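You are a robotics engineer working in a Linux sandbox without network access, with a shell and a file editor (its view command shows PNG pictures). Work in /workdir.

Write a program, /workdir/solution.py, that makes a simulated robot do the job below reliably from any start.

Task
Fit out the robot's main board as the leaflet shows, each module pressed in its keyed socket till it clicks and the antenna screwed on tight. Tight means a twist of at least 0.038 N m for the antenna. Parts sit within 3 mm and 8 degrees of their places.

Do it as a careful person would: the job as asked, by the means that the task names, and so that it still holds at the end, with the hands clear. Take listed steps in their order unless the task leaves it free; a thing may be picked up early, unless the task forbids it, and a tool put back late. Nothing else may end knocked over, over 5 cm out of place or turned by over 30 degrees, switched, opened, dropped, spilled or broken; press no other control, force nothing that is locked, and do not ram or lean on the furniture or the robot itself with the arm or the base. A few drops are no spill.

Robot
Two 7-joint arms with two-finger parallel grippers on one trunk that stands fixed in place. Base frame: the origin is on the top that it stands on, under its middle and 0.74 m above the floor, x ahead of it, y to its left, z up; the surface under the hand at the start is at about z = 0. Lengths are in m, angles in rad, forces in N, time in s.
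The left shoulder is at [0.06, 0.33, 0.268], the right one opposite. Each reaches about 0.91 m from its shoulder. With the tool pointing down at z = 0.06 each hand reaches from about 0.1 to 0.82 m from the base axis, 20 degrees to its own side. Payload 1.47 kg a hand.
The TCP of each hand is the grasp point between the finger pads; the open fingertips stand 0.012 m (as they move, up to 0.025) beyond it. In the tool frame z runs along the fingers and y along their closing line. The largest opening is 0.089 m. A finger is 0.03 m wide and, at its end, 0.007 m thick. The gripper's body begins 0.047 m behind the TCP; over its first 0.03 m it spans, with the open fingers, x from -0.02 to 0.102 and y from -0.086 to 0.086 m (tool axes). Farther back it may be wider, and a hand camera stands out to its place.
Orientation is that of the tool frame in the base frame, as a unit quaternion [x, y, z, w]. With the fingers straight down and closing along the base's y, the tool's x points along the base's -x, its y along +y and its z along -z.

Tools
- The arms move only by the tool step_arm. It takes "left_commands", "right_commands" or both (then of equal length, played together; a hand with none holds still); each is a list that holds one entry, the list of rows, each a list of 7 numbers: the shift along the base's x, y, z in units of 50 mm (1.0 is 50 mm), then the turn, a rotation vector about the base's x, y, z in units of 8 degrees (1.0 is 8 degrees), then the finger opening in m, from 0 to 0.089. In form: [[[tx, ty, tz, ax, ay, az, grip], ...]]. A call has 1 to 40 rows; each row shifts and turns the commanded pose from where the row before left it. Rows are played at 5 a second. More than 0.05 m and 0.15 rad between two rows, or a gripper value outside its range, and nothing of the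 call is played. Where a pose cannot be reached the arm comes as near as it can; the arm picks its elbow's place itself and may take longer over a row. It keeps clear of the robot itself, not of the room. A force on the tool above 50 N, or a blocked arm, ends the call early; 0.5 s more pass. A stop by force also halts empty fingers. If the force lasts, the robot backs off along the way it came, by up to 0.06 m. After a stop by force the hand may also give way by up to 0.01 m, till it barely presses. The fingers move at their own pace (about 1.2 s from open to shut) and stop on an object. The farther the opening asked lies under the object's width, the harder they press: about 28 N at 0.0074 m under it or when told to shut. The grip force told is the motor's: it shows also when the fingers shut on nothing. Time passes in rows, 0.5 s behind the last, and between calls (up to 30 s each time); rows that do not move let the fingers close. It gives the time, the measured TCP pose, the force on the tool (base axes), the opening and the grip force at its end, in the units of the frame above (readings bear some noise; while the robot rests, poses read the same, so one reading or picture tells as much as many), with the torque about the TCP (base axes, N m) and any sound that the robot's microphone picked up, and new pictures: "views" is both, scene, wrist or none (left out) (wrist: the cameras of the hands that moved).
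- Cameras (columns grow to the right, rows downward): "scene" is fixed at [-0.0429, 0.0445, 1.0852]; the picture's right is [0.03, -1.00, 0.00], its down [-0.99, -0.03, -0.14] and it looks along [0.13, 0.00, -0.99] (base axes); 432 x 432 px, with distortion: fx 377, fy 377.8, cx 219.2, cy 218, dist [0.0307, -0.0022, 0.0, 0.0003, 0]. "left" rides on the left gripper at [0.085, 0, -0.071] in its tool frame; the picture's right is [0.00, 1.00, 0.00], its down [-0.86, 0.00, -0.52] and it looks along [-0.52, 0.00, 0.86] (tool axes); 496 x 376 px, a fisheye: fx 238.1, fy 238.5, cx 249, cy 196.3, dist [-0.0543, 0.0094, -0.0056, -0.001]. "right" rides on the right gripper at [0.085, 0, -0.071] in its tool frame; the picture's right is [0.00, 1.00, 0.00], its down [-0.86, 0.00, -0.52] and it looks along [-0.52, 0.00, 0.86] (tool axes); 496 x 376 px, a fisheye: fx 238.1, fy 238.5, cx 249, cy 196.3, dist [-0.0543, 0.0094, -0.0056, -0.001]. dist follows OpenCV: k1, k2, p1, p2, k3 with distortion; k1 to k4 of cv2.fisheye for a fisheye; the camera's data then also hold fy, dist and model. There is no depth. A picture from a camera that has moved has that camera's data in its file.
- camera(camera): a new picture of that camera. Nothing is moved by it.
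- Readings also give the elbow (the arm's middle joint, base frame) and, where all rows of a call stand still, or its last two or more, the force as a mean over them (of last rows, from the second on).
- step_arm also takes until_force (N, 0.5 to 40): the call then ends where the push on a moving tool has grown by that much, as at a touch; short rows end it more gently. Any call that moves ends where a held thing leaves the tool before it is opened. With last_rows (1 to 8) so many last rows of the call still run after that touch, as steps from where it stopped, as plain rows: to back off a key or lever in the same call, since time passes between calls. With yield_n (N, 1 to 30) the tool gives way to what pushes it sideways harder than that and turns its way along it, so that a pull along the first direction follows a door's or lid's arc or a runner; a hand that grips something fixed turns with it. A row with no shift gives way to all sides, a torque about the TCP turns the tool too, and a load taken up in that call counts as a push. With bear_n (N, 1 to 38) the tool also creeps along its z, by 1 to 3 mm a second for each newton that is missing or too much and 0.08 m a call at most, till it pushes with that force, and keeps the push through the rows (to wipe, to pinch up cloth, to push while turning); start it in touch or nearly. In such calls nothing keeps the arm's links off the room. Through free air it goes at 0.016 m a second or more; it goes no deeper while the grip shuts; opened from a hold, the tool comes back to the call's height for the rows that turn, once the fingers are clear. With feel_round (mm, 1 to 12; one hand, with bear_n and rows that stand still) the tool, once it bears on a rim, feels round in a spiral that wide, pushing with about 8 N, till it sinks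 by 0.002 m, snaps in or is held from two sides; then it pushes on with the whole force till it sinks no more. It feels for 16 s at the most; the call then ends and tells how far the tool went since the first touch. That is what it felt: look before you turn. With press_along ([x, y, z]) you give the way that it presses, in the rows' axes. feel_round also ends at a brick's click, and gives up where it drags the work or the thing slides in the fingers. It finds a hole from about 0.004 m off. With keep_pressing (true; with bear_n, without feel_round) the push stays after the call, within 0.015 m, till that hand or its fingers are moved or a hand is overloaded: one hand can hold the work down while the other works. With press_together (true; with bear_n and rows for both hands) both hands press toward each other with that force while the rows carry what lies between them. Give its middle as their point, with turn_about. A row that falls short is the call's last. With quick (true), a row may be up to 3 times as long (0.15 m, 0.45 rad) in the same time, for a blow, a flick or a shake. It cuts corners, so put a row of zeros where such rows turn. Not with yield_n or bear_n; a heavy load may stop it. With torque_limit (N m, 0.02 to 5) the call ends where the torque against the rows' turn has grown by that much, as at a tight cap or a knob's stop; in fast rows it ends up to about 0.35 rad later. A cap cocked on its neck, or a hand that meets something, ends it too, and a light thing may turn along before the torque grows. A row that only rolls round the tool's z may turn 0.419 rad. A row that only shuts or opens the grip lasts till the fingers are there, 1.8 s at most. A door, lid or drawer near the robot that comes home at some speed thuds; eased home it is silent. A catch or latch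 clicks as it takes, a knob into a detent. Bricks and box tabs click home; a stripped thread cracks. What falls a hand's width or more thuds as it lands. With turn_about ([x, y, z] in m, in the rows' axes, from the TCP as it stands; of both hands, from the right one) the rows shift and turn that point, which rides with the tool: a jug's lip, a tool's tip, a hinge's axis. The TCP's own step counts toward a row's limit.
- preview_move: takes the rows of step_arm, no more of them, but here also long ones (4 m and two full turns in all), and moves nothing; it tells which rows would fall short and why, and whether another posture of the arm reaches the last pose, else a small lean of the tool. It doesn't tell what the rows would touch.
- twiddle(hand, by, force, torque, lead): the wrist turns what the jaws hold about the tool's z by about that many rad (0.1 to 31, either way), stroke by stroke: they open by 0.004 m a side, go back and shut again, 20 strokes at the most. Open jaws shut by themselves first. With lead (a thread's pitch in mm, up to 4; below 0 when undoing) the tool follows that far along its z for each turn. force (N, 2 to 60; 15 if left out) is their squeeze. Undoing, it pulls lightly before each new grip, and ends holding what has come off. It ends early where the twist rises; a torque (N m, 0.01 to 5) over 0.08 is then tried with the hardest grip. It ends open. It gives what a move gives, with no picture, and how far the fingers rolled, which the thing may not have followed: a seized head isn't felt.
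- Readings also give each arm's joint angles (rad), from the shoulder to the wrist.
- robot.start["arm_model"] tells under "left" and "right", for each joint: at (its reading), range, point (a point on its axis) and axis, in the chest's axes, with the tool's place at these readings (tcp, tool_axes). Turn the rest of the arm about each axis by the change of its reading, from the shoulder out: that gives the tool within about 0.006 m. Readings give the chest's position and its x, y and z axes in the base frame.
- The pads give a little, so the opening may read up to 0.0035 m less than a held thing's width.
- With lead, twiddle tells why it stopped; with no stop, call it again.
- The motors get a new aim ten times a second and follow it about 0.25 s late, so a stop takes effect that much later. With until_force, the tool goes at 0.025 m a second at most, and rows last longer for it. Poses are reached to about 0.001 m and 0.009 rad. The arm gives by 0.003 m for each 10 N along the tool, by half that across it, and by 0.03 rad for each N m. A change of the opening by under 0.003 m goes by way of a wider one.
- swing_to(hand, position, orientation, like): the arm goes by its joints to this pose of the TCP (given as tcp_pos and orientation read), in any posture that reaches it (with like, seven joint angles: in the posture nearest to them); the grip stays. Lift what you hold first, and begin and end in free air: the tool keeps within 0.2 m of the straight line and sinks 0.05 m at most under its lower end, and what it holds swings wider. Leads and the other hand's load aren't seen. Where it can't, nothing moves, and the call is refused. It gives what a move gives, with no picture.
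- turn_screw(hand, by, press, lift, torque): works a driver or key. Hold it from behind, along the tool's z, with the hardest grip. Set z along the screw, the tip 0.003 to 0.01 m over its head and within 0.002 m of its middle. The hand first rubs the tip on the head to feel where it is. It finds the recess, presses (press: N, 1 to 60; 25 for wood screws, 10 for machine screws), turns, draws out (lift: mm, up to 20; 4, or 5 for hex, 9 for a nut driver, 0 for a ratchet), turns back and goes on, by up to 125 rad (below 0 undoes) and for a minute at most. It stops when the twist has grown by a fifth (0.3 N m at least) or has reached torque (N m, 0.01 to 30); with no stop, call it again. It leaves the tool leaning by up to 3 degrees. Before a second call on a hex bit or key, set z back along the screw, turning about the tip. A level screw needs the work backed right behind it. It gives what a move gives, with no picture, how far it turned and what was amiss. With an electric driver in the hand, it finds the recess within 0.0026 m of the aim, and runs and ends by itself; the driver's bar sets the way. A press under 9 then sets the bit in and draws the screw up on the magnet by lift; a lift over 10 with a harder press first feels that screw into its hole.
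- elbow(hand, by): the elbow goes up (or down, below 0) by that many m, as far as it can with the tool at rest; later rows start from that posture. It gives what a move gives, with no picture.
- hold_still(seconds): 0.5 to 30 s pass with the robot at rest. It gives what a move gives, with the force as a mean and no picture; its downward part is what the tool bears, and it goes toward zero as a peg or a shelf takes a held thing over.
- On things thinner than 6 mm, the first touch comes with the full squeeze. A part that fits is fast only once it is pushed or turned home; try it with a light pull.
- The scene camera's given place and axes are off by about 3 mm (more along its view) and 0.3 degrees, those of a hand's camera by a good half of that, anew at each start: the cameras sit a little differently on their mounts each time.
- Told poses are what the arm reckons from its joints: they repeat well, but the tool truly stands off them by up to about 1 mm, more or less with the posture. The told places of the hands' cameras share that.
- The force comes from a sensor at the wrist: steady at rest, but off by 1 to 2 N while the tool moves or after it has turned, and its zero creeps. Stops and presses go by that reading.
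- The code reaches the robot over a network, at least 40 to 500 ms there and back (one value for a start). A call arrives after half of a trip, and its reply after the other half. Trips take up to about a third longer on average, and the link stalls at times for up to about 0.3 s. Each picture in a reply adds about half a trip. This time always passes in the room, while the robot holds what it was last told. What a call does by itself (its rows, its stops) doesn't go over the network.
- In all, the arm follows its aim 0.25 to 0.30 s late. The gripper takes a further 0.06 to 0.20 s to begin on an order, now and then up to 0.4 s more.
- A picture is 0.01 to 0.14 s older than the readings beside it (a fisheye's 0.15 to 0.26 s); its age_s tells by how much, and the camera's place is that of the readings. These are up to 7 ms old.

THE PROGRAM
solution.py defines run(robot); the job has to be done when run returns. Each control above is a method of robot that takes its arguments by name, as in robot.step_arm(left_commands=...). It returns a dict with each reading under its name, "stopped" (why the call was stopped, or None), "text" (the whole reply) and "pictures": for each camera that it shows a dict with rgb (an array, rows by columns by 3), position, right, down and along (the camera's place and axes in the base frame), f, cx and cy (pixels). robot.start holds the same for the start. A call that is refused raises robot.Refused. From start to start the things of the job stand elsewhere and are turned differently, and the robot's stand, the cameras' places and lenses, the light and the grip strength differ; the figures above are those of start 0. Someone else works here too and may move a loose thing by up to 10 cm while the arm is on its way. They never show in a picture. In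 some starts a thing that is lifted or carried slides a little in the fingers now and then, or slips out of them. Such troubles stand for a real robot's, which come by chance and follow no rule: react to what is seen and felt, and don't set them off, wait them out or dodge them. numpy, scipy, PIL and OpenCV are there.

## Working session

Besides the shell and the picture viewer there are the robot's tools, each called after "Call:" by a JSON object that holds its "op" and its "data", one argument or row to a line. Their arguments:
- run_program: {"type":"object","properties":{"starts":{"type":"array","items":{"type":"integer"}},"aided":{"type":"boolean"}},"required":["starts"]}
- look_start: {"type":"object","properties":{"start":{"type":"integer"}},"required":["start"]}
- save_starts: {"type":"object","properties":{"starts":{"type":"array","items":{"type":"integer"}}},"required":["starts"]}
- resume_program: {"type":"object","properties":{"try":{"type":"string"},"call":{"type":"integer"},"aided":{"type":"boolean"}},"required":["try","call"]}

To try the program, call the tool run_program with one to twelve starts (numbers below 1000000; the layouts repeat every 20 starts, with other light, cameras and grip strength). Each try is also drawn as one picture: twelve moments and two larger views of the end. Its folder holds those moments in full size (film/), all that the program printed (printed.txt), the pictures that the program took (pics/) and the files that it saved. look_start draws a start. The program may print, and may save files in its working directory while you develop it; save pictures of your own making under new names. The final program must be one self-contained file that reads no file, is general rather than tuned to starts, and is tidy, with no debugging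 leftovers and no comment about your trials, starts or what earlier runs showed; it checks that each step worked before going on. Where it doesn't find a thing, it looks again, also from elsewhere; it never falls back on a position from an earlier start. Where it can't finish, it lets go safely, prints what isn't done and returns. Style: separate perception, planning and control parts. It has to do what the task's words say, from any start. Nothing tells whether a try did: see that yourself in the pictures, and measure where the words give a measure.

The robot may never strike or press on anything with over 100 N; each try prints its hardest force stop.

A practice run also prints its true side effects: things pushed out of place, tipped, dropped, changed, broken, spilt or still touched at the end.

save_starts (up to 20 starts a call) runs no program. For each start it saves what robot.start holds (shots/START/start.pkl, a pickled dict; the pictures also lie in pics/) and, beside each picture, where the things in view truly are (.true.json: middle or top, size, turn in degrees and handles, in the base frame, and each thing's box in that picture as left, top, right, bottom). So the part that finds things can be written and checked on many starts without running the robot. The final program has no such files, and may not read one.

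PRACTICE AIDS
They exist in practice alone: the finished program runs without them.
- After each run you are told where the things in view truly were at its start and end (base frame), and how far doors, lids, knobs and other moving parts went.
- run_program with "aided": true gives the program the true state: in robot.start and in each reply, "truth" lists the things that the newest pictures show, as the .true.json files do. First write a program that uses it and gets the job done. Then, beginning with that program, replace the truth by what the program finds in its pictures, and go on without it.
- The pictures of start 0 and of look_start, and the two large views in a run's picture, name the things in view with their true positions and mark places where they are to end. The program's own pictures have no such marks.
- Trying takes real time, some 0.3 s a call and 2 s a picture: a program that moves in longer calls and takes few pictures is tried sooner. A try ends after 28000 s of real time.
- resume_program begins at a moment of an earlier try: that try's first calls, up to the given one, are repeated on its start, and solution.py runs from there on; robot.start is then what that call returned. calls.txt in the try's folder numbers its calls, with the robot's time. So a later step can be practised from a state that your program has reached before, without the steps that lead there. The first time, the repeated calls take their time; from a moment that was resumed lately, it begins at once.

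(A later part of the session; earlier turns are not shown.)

View /workdir/v/a.png

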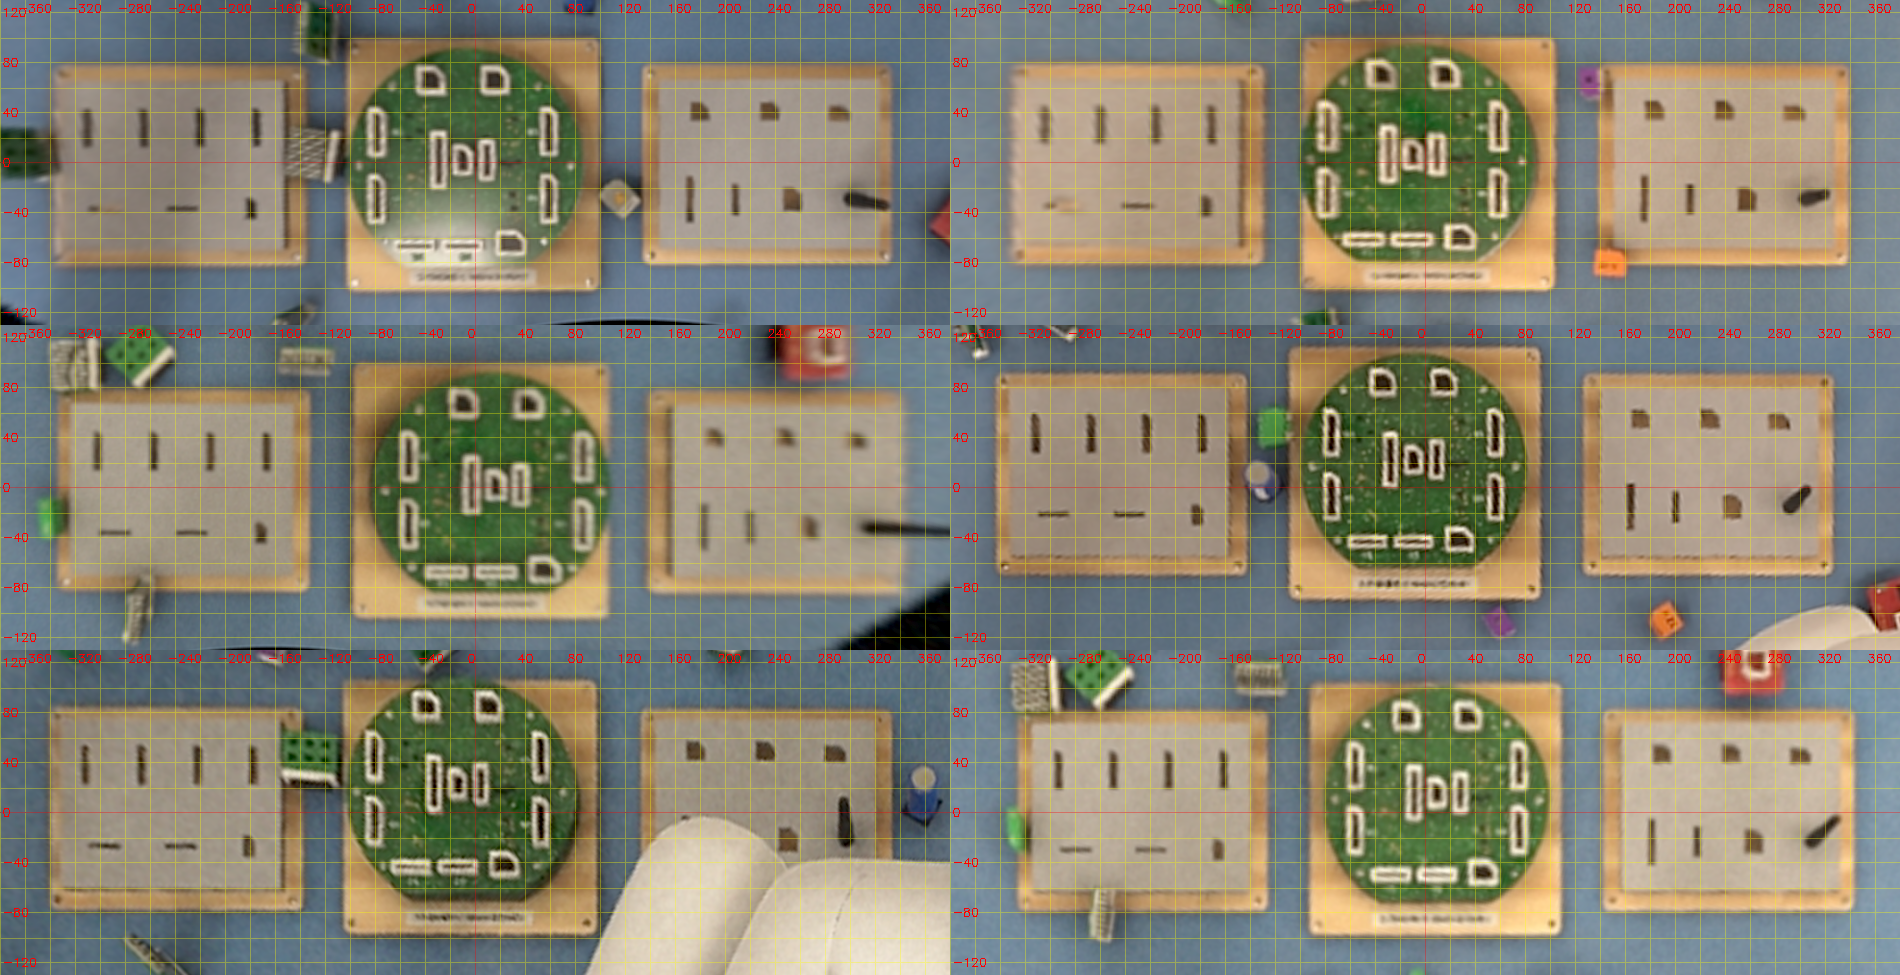

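View /workdir/v/b.png

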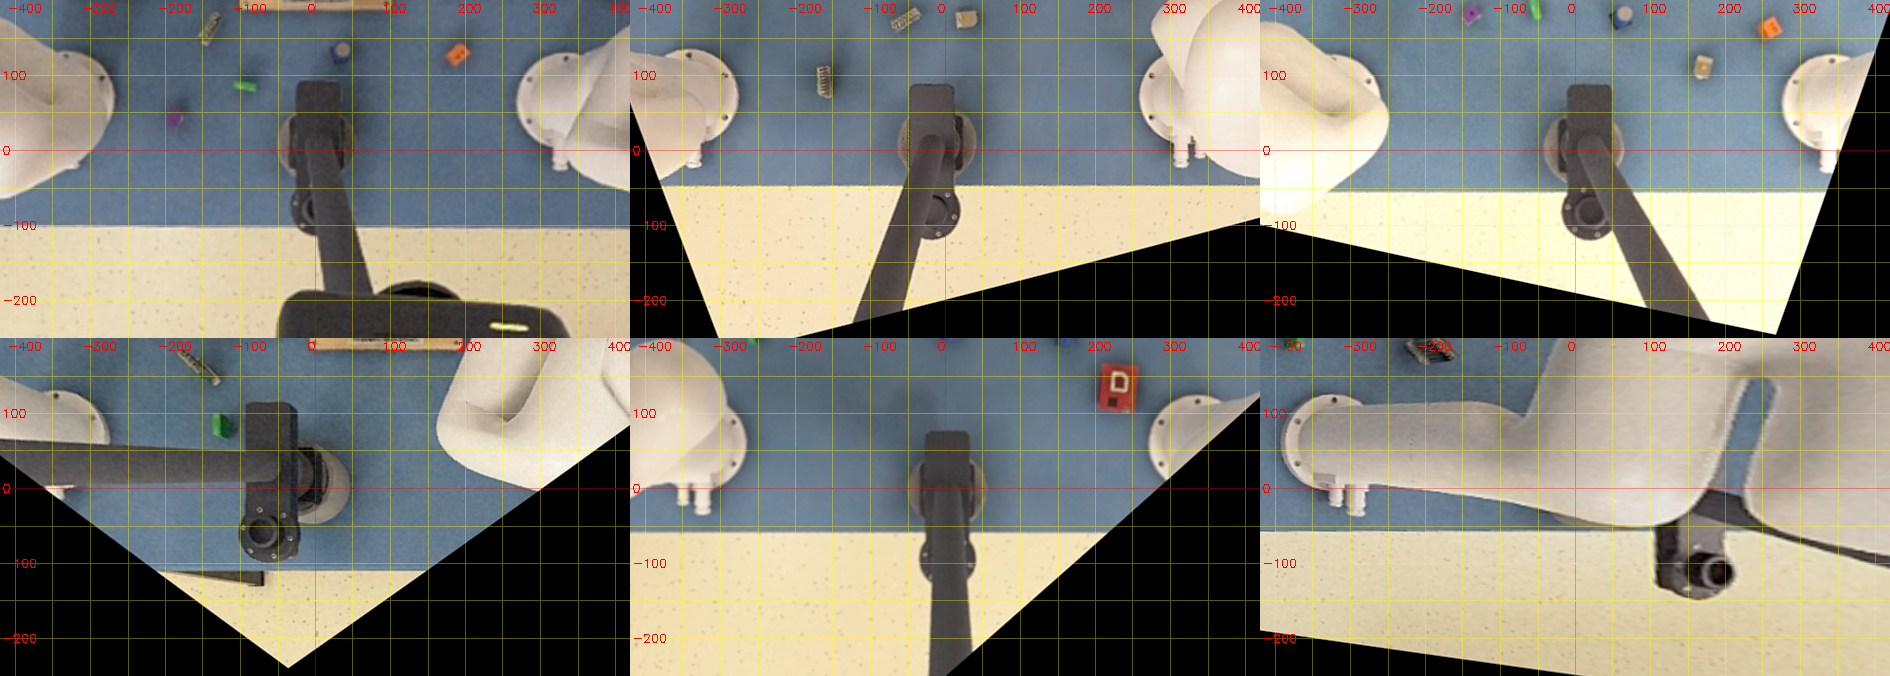

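```bash
cd /workdir; ls; cat camlib.py devlib.py devlib2.py mont.py
```

```text
__pycache__
camlib.py
devlib.py
devlib2.py
mont.py
pics
runs
scanviews.py
shots
solution.py
start0
v
import numpy as np, cv2
class Cam:
    def __init__(s,p):
        s.rgb=p['rgb']; s.pos=np.array(p['position'],float)
        R=np.array([p['right'],p['down'],p['along']],float); u,_,vt=np.linalg.svd(R); s.R=u@vt
        s.fx,s.fy,s.cx,s.cy=p['f'],p['fy'],p['cx'],p['cy']; s.k=np.array(p['dist']); s.model=p['model']
    def proj(s,P):
        q=(np.asarray(P)-s.pos)@s.R.T; r=np.hypot(q[...,0],q[...,1])+1e-12
        if s.model=='fisheye':
            t=np.arctan2(r,q[...,2]); t2=t*t; k=s.k
            d=t*(1+t2*(k[0]+t2*(k[1]+t2*(k[2]+t2*k[3]))))/r
            return np.stack([s.cx+s.fx*q[...,0]*d,s.cy+s.fy*q[...,1]*d],-1)
        x=q[...,0]/q[...,2]; y=q[...,1]/q[...,2]; r2=x*x+y*y; k=s.k; g=1+k[0]*r2+k[1]*r2*r2
        return np.stack([s.cx+s.fx*(x*g+2*k[2]*x*y+k[3]*(r2+2*x*x)),s.cy+s.fy*(y*g+k[2]*(r2+2*y*y)+2*k[3]*x*y)],-1)
def rect(cam,o,u,v,ur,vr,res,grid=5,gamma=0.7,lab=None):
    """plane picture: u to the right, v up; ranges in mm"""
    us=np.arange(ur[0],ur[1],1/res)+0.5/res; vs=np.arange(vr[1],vr[0],-1/res)-0.5/res
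    U,V=np.meshgrid(us,vs); P=np.array(o)+U[...,None]*1e-3*np.array(u)+V[...,None]*1e-3*np.array(v)
    m=cam.proj(P).astype(np.float32)
    im=cv2.remap(np.ascontiguousarray(cam.rgb[:,:,::-1]),m[...,0],m[...,1],cv2.INTER_CUBIC)
    im=(255*(im/255.)**gamma).astype(np.uint8)
    if grid:
        ov=im.copy(); lab=lab or 2*grid
        for a in np.arange(np.ceil(ur[0]/grid)*grid,ur[1],grid):
            x=int(round((a-ur[0])*res)); cv2.line(ov,(x,0),(x,im.shape[0]),(0,255,255) if a else (0,0,255),1)
        for a in np.arange(np.ceil(vr[0]/grid)*grid,vr[1],grid):
            y=int(round((vr[1]-a)*res)); cv2.line(ov,(0,y),(im.shape[1],y),(0,255,255) if a else (0,0,255),1)
        im=cv2.addWeighted(ov,0.35,im,0.65,0)
        for a in np.arange(np.ceil(ur[0]/lab)*lab,ur[1],lab): cv2.putText(im,'%d'%a,(int((a-ur[0])*res)-8,12),0,0.4,(0,0,255),1)
        for a in np.arange(np.ceil(vr[0]/lab)*lab,vr[1],lab): cv2.putText(im,'%d'%a,(2,int((vr[1]-a)*res)+4),0,0.4,(0,0,255),1)
    return im
import numpy as np, pickle, os, sys, time
from scipy.spatial.transform import Rotation as Rot
BASE = np.array([[-1,0,0],[0,1,0],[0,0,-1.]])
def rot(ax,deg): return Rot.from_euler(ax,deg,degrees=True).as_matrix()
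def Rdown(yaw=0.0, pitch=0.0): return rot('z',yaw) @ rot('y',pitch) @ BASE
def tipz(w): return -0.0299+0.055*np.sqrt(1-((w/2-0.009)/0.055)**2)
class Arm:
    def __init__(s, robot, name):
        s.r, s.n = robot, name
        s.upd(robot.start); s.grip = 0.089; s.verbose=True
    def upd(s, d):
        s.p = np.array(d[s.n+'_tcp_pos']); s.R = Rot.from_quat(d[s.n+'_orientation']).as_matrix(); s.last = d
    def rows(s,p,R,v=0.04,w=0.13):
        dp = np.array(p)-s.p; dr = Rot.from_matrix(R@s.R.T).as_rotvec()
        n = int(max(1, np.ceil(np.linalg.norm(dp)/v), np.ceil(np.linalg.norm(dr)/w)))
        return [list(dp/n/0.05)+list(dr/n/np.radians(8))+[s.grip]]*n
    def step(s,rows,**kw):
        t=time.time()
        d = s.r.step_arm(**{s.n+'_commands':[rows]}, **kw); s.upd(d); s.dt=time.time()-t
        return d
    def go(s, p, R=None, views='none', grip=None, v=0.04, **kw):
        if grip is not None: s.grip = grip
        if R is None: R=s.R
        d=s.step(s.rows(p,R,v), views=views, **kw)
        s.rep('go',p,R,d); return d
    def rep(s,tag,p,R,d):
        if s.verbose: print(tag,s.n, 'err', np.round((s.p-p)*1000,1), np.round(np.degrees(Rot.from_matrix(s.R@R.T).as_rotvec()),1), d['stopped'], d['time_s'],'F',d[s.n+'_ft_force'],'w',d[s.n+'_gripper_width'],'rt %.1f'%s.dt)
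    def swing(s,p,R,**kw):
        t=time.time()
        d=s.r.swing_to(hand=s.n,position=list(p),orientation=list(Rot.from_matrix(R).as_quat()),**kw); s.upd(d); s.dt=time.time()-t
        s.rep('swing',p,R,d); return d
    def setgrip(s,w,views='none'):
        s.grip=w; d=s.step([[0]*6+[w]],views=views)
        if s.verbose: print('grip',w,d[s.n+'_gripper_width'],d[s.n+'_grip_force'],d[s.n+'_ft_force'],d['time_s'])
        return d
def yaw_of(R):
    y=np.degrees(np.arctan2(-R[0,1],R[1,1])); return (y+30)%360-30
def goyaw(a,p,yaw,**kw):
    """vertical tool, turning the way that keeps joint 7 in range"""
    y0=yaw_of(a.R); n=int(abs(yaw-y0)//150)+1; p0=a.p.copy()
    for i in range(1,n+1):
        d=a.go(p0+(np.array(p)-p0)*i/n,Rdown(y0+(yaw-y0)*i/n),v=0.05,**(kw if i==n else {}))
    return d
def extra(d):
    keys=('time_s','_tcp_pos','_orientation','_ft_force','_mean force','_torque','_gripper_width','_grip_force','_joint angles','_elbow','chest ','joints allow')
    return [l for l in d['text'].split('\n') if not any(k in l.split(':')[0] for k in keys)]
def say(tag,a,d):
    print('  ',tag,'t',d['time_s'],np.round(a.p*1000,1),'F',d.get(a.n+'_mean force',d[a.n+'_ft_force']),'w',d[a.n+'_gripper_width'],d['stopped'] or '',extra(d) or '')
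import numpy as np, pickle, time
from scipy.spatial.transform import Rotation as Rot
from devlib import rot, Rdown, tipz, BASE, extra
def exp(v): return Rot.from_rotvec(v).as_matrix()
def logr(R): return Rot.from_matrix(R).as_rotvec()
def split(R):
    z=R[:,2]; ax=np.cross([0,0,-1.],z); s=np.linalg.norm(ax)
    t=ax/s*np.arctan2(s,-z[2]) if s>1e-9 else np.zeros(3)
    V=exp(-t)@R
    return np.degrees(np.arctan2(-V[0,1],V[1,1])),t
class Arm:
    LOG=[]
    def __init__(s, robot, name):
        s.r, s.n = robot, name; s.side=1 if name=='left' else -1
        s.upd(robot.start); s.grip = 0.089
    def upd(s, d):
        s.p = np.array(d[s.n+'_tcp_pos']); s.R = Rot.from_quat(d[s.n+'_orientation']).as_matrix(); s.q=np.array(d[s.n+'_joint angles']); s.last = d
    def az(s,p): return np.degrees(np.arctan2(p[1]-s.side*0.33,p[0]-0.06))
    def step(s,rows,**kw):
        t=time.time(); q0=s.q; p0,R0=s.p,s.R; t0=s.last['time_s']
        d = s.r.step_arm(**{s.n+'_commands':[[list(map(float,r)) for r in rows]]}, **kw); s.upd(d)
        Arm.LOG.append(dict(arm=s.n,q0=q0,p0=p0,R0=R0,rows=rows,q1=s.q,p1=s.p,R1=s.R,real=time.time()-t,t=d['time_s'],kw=kw,text=extra(d)))
        return d
    def go(s,p,R=None,v=0.045,grip=None,**kw):
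        if grip is not None: s.grip=grip
        p=np.array(p,float); R=s.R if R is None else R
        y0,t0=split(s.R); y1,t1=split(R)
        mid=s.az(s.p)+s.side*180 - s.side*0
        y0=s.az(s.p)+s.side*np.degrees(s.q[6]+np.pi)+((y0-(s.az(s.p)+s.side*np.degrees(s.q[6]+np.pi))+180)%360-180)
        c=s.az(p)+s.side*175; y1=c+(y1-c+180)%360-180
        if abs((y1-y0+180)%360-180)<8: y1=y0+(y1-y0+180)%360-180
        n=int(max(1,np.ceil(np.linalg.norm(p-s.p)/v),np.ceil((abs(np.radians(y1-y0))+np.linalg.norm(t1-t0))/0.14)))
        Rs=[exp(t0+(t1-t0)*i/n)@Rdown(y0+(y1-y0)*i/n) for i in range(n+1)]
        rows=[list((p-s.p)/n/0.05)+list(logr(Rs[i+1]@Rs[i].T)/np.radians(8))+[s.grip] for i in range(n)]
        while len(rows)>40: s.step(rows[:40]); rows=rows[40:]
        d=s.step(rows,**kw)
        if (np.linalg.norm(s.p-p)>0.003 and 'until_force' not in kw) or extra(d): print('  go?',s.n,np.round(p,3),np.round(s.p,3),s.q,[e[:150] for e in extra(d)])
        return d
    def setgrip(s,w,**kw):
        s.grip=w; return s.step([[0]*6+[w]],**kw)
    def say(s,tag,d):
        print('  ',tag,'t',d['time_s'],np.round(s.p*1000,1),'F',d.get(s.n+'_mean force',d[s.n+'_ft_force']),'T',d[s.n+'_torque'],'w',d[s.n+'_gripper_width'],[e.split('; the commanded')[0].replace('stopped in ','').replace('the force on the tool changed by as much as was asked','force') for e in extra(d)] or '')
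import cv2, numpy as np, sys
def mont(files, out, scale=2, cols=2, crop=None):
    ims=[]
    for f in files:
        im=cv2.imread(f) if isinstance(f,str) else f
        if crop: im=im[crop[1]:crop[3],crop[0]:crop[2]]
        ims.append(cv2.resize(im,None,fx=scale,fy=scale,interpolation=cv2.INTER_CUBIC) if scale!=1 else im)
    h=max(i.shape[0] for i in ims); w=max(i.shape[1] for i in ims)
    ims=[cv2.copyMakeBorder(i,0,h-i.shape[0],0,w-i.shape[1],cv2.BORDER_CONSTANT) for i in ims]
    while len(ims)%cols: ims.append(np.zeros_like(ims[0]))
    cv2.imwrite(out,np.vstack([np.hstack(ims[i:i+cols]) for i in range(0,len(ims),cols)]))
if __name__=='__main__':
    mont(sys.argv[4:],sys.argv[1],float(sys.argv[2]),int(sys.argv[3]))
```

```bash
cd /workdir; cat solution.py; ls runs; ls shots/0 shots/0/pics; cat shots/0/pics/000_scene.true.json | head -c 2500
```

```text
import sys; sys.path.insert(0,'/workdir')
from devlib2 import *
def run(robot):
    d=robot.hold_still(seconds=0.5); robot.start.update(d)
    a=Arm(robot,'right'); a.grip=0.0
    def tr():
        d=robot.camera(camera='right'); print('     ',[(t['centre'],t['yaw'],t['tilt']) for t in d['truth'] if t['name'] in('antenna','radio module')])
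    a.setgrip(0.0); a.say('shut',a.step([[0]*7]*3)); tr()
    for i in range(30):
        k=0.25 if i<10 else 0.8
        d=a.step([[0,0,0,0,0,-k,0]]+[[0]*7]*2); print(i,'yaw %.1f'%split(a.R)[0],d['right_torque'],d['right_ft_force'],d.get('right_mean force'),extra(d))
        if i%10==9: tr()
        if extra(d): break
    tr()
002_start1
003_start0
004_start9
005_start9
006_start9
007_start9
008_start9
009_start9
010_start9
011_start9
shots/0:
pics
start.pkl

shots/0/pics:
000_left.json
000_left.png
000_left.true.json
000_right.json
000_right.png
000_right.true.json
000_scene.json
000_scene.png
000_scene.true.json
{"time_s": 0.0, "things": [{"name": "gyro module", "centre": [0.034, 0.186, 0.008], "size": [0.016, 0.022, 0.016], "yaw": -126.0, "tilt": 0, "foot_top_z": [0.0, 0.016], "box": [167, 234, 175, 244]}, {"name": "processor board", "centre": [0.23, -0.395, 0.013], "size": [0.046, 0.06, 0.026], "yaw": -40.0, "tilt": 0, "foot_top_z": [0.0, 0.026], "box": [362, 165, 388, 190]}, {"name": "fuse", "centre": [0.076, 0.093, 0.014], "size": [0.029, 0.008, 0.028], "yaw": 81.0, "tilt": 0, "foot_top_z": [0.0, 0.028], "box": [199, 222, 210, 228]}, {"name": "fuse", "centre": [0.418, 0.024, 0.014], "size": [0.029, 0.008, 0.028], "yaw": -80.0, "tilt": 0, "foot_top_z": [0.0, 0.028], "box": [226, 107, 237, 114]}, {"name": "relay", "centre": [0.119, -0.186, 0.014], "size": [0.022, 0.018, 0.028], "yaw": -47.0, "tilt": 0, "foot_top_z": [0.0, 0.028], "box": [296, 208, 308, 218]}, {"name": "capacitor", "centre": [0.411, -0.085, 0.023], "size": [0.024, 0.024, 0.046], "yaw": -95.0, "tilt": 0, "foot_top_z": [0.0, 0.046], "box": [264, 107, 274, 120]}, {"name": "capacitor", "centre": [0.12, -0.033, 0.023], "size": [0.024, 0.024, 0.046], "yaw": -165.0, "tilt": 0, "foot_top_z": [0.0, 0.046], "box":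 [243, 205, 254, 216]}, {"name": "driver card", "centre": [0.151, 0.139, 0.021], "size": [0.011, 0.04, 0.041], "yaw": -119.0, "tilt": 0, "foot_top_z": [0.0, 0.042], "box": [184, 190, 194, 206]}, {"name": "driver card", "centre": [0.289, 0.334, 0.025], "size": [0.011, 0.04, 0.041], "yaw": 107.0, "tilt": 0, "foot_top_z": [0.004, 0.046], "box": [118, 140, 128, 157]}, {"name": "driver card", "centre": [0.289, 0.123, 0.008], "size": [0.011, 0.04, 0.041], "yaw": -90.0, "tilt": 82, "foot_top_z": [-0.001, 0.017], "box": [189, 145, 205, 161]}, {"name": "driver card", "centre": [0.381, 0.114, 0.021], "size": [0.011, 0.04, 0.041], "yaw": 87.0, "tilt": 0, "foot_top_z": [0.0, 0.042], "box": [198, 112, 203, 130]}, {"name": "radio module", "centre": [0.254, -0.116, 0.014], "size": [0.022, 0.028, 0.026], "yaw": -44.0, "tilt": 4, "foot_top_z": [-0.001, 0.028], "box": [271, 162, 284, 173]}, {"name": "antenna", "centre": [0.252, -0.299, 0.038], "size": [0.013, 0.013, 0.055], "yaw": -90.0, "tilt": 0, "foot_top_z": [0.011, 0.066], "box": [339, 163, 348, 171]}, {"name": "leaflet", "centre": [0.548, 0.122, 0.133], "size": [0.42, 0.193, 0.265], "yaw": -87.0, "tilt": 0, "foot_top_z": [0.0, 0.265], "box": [119, -4, 283, 102]}]}
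```

```bash
cd /workdir; python3 -c "
import pickle,numpy as np,json
d=pickle.load(open('shots/0/start.pkl','rb'))
print(d.keys())
print(json.dumps(d['arm_model'])[:3000])
for s in range(20):
    d=pickle.load(open(f'shots/{s}/start.pkl','rb'))
    print(s,d['left_tcp_pos'],d['right_tcp_pos'],d['left_orientation'],d['right_orientation'],d['chest position'],d['pictures']['scene']['position'],np.round(d['pictures']['scene']['along'],2))
"; python3 mont.py v/m.png 1 5 shots/{0,1,2,3,4,5,6,7,8,9,10,11,12,13,14,15,16,17,18,19}/pics/000_scene.png
```

```text
dict_keys(['stopped', 'text', 'time_s', 'left_tcp_pos', 'left_orientation', 'left_ft_force', 'left_torque', 'left_gripper_width', 'left_grip_force', 'left_joint angles', 'left_elbow', 'right_tcp_pos', 'right_orientation', 'right_ft_force', 'right_torque', 'right_gripper_width', 'right_grip_force', 'right_joint angles', 'right_elbow', 'chest position', 'chest axes', 'pictures', 'arm_model'])
{"left": {"at": [0.66061, -0.31748, -0.27279, 2.28289, -0.0918, 1.16623, -2.70474], "range": [[-3.05433, 3.05433], [-2.02458, 2.05949], [-3.05433, 3.05433], [-0.05236, 3.15905], [-3.05433, 3.05433], [-1.65806, 3.10669], [-3.05433, 3.05433]], "point": [[0.06, 0.33, 0.0], [0.06, 0.33, 0.0], [-0.0122, 0.3861, 0.2784], [0.0344, 0.3678, 0.2942], [0.3502, 0.2281, 0.2305], [0.3502, 0.2281, 0.2305], [0.4191, 0.1959, 0.1335]], "axis": [[0.0, 0.0, -1.0], [0.6137, 0.7896, 0.0], [0.2465, -0.1915, -0.95], [0.3889, 0.9174, -0.0841], [-0.833, 0.3892, 0.3932], [0.4234, 0.9059, 0.0003], [-0.0005, -0.0001, 1.0]], "slides": [false, false, false, false, false, false, false], "tcp": [0.4192, 0.1959, -0.0163], "tool_axes": [[-1.0, 0.0003, -0.0005], [0.0003, 1.0, 0.0001], [0.0005, 0.0001, -1.0]]}, "right": {"at": [1.07058, -0.3934, -0.39252, 2.08078, -0.1487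, 1.4282, -2.41588], "range": [[-3.05433, 3.05433], [-2.02458, 2.05949], [-3.05433, 3.05433], [-0.05236, 3.15905], [-3.05433, 3.05433], [-1.65806, 3.10669], [-3.05433, 3.05433]], "point": [[0.06, -0.33, 0.0], [0.06, -0.33, 0.0], [0.0061, -0.4286, 0.2706], [0.0452, -0.3989, 0.2892], [0.3144, -0.1751, 0.3166], [0.3144, -0.1751, 0.3166], [0.3713, -0.1246, 0.2196]], "axis": [[0.0, 0.0, 1.0], [-0.8775, 0.4797, 0.0], [-0.1839, -0.3364, 0.9236], [-0.6412, 0.7532, 0.1467], [0.74, 0.6575, -0.1417], [-0.6643, 0.7475, 0.0], [0.0003, 0.0002, -1.0]], "slides": [false, false, false, false, false, false, false], "tcp": [0.3713, -0.1245, 0.0698], "tool_axes": [[-1.0, -0.0008, -0.0003], [-0.0008, 1.0, 0.0002], [0.0003, 0.0002, -1.0]]}}
0 [0.4189, 0.1959, 0.2515] [0.3713, -0.1244, 0.3379] [0.0, 1.0, 0.0, 0.0] [-0.001, 1.0, 0.0, 0.0] [0.0, -0.0001, 0.268] [-0.0429  0.0445  1.0852] [ 0.13  0.   -0.99]
1 [0.3802, 0.0934, 0.2991] [0.3796, -0.2653, 0.3201] [0.0, 1.0, 0.0, 0.0] [0.0, 1.0, 0.0, 0.001] [-0.0001, -0.0, 0.2681] [-0.1572  0.3167  0.823 ] [ 0.5  -0.45 -0.74]
2 [0.3699, 0.1264, 0.3297] [0.5496, -0.3302, 0.2162] [0.001, 1.0, 0.0, -0.001] [0.0, 1.0, 0.0, 0.001] [0.0001, -0.0, 0.2679] [-0.0814  0.1542  1.0827] [ 0.27 -0.12 -0.96]
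3 [0.452, 0.0972, 0.2788] [0.4889, -0.3853, 0.2782] [-0.001, 1.0, 0.0, 0.0] [-0.001, 1.0, -0.001, 0.0] [0.0002, -0.0001, 0.268] [ 0.0456 -0.0922  1.0649] [ 0.21  0.05 -0.98]
4 [0.4611, -0.0414, 0.2262] [0.0684, -0.7303, 0.3564] [-0.001, 1.0, 0.0, 0.0] [0.0, 1.0, 0.0, 0.0] [-0.0, -0.0001, 0.2679] [ 0.1521 -1.1431  0.7178] [ 0.02  0.78 -0.62]
5 [0.4626, 0.0145, 0.3527] [0.0896, -0.7293, 0.3358] [0.0, 1.0, 0.0, 0.0] [-0.001, 1.0, 0.0, 0.0] [0.0001, 0.0001, 0.268] [-0.0535 -0.2015  1.1728] [ 0.3   0.06 -0.95]
6 [0.3704, 0.1268, 0.3262] [0.4123, -0.2098, 0.262] [-0.001, 1.0, 0.0, 0.0] [-0.001, 1.0, 0.0, 0.001] [-0.0, -0.0002, 0.268] [0.0547 0.0342 1.0611] [ 0.19 -0.08 -0.98]
7 [0.4197, 0.1974, 0.3103] [0.406, -0.2224, 0.3204] [-0.001, 1.0, 0.001, 0.001] [0.0, 1.0, -0.001, -0.001] [0.0, -0.0001, 0.2679] [-0.097  -0.0108  0.7889] [ 0.46 -0.08 -0.89]
8 [0.4107, 0.2134, 0.3101] [0.3765, -0.1079, 0.3313] [0.0, 1.0, 0.0, 0.0] [0.0, 1.0, -0.001, 0.0] [0.0001, -0.0001, 0.268] [-0.0275  0.1124  1.0458] [ 0.27 -0.06 -0.96]
9 [0.4099, 0.2158, 0.2523] [0.3628, -0.147, 0.3497] [-0.001, 1.0, 0.0, 0.0] [0.0, 1.0, 0.0, -0.002] [-0.0001, 0.0, 0.268] [-0.1545 -0.4042  0.8523] [ 0.5   0.44 -0.75]
10 [0.5745, 0.0393, 0.26] [0.4166, -0.3719, 0.2648] [0.001, 1.0, -0.001, 0.001] [0.0, 1.0, 0.0, 0.0] [0.0001, -0.0, 0.268] [0.0224 0.1146 1.0706] [ 0.2  -0.12 -0.97]
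11 [0.3634, 0.1481, 0.3398] [0.3836, -0.2582, 0.3081] [-0.002, 1.0, 0.0, 0.0] [0.0, 1.0, 0.001, 0.0] [-0.0001, -0.0, 0.2679] [-0.0931 -0.0028  1.054 ] [ 0.28 -0.04 -0.96]
12 [0.4892, 0.0229, 0.2941] [0.3747, -0.3499, 0.3296] [0.0, 1.0, 0.0, 0.0] [0.0, 1.0, 0.0, 0.0] [0.0001, 0.0001, 0.2681] [ 0.0787 -0.8245  0.6687] [ 0.2   0.74 -0.64]
13 [0.4624, 0.0218, 0.3551] [0.3407, -0.3131, 0.3507] [-0.001, 1.0, 0.0, 0.0] [0.0, 1.0, -0.001, 0.0] [-0.0001, 0.0001, 0.2682] [-0.2103 -0.433   0.8765] [ 0.53  0.38 -0.76]
14 [0.4482, 0.4385, 0.2717] [0.4616, 0.0291, 0.2725] [-0.001, 1.0, 0.0, -0.001] [0.0, 1.0, -0.001, 0.0] [-0.0002, -0.0001, 0.268] [0.0483 0.0063 1.0289] [ 0.18  0.16 -0.97]
15 [0.4191, 0.1966, 0.2831] [0.3664, -0.1362, 0.3457] [0.0, 1.0, 0.0, -0.001] [-0.001, 1.0, 0.001, 0.0] [0.0001, -0.0, 0.2679] [0.063  0.6774 0.6393] [ 0.29 -0.75 -0.6 ]
16 [0.4615, -0.0325, 0.3463] [0.0689, -0.7305, 0.3116] [0.0, 1.0, -0.001, 0.0] [-0.001, 1.0, 0.0, 0.0] [0.0001, -0.0, 0.2682] [-0.2859 -1.0351  0.4609] [ 0.54  0.75 -0.38]
17 [0.4066, 0.495, 0.2841] [0.3889, 0.0416, 0.3481] [0.0, 1.0, 0.0, 0.0] [-0.002, 1.0, 0.0, 0.0] [0.0, -0.0, 0.268] [0.0858 0.9378 0.7036] [ 0.16 -0.74 -0.65]
18 [0.39, 0.0363, 0.2964] [0.4756, -0.4221, 0.2529] [0.0, 1.0, 0.0, 0.0] [0.0, 1.0, -0.001, 0.0] [0.0, -0.0001, 0.2679] [0.1186 0.7211 0.6396] [ 0.21 -0.76 -0.62]
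19 [0.4458, 0.1247, 0.2529] [0.3904, -0.2478, 0.318] [-0.001, 1.0, 0.0, 0.0] [0.0, 1.0, 0.0, 0.001] [0.0001, -0.0, 0.2681] [-0.2052  0.3246  0.9104] [ 0.5  -0.37 -0.79]
```

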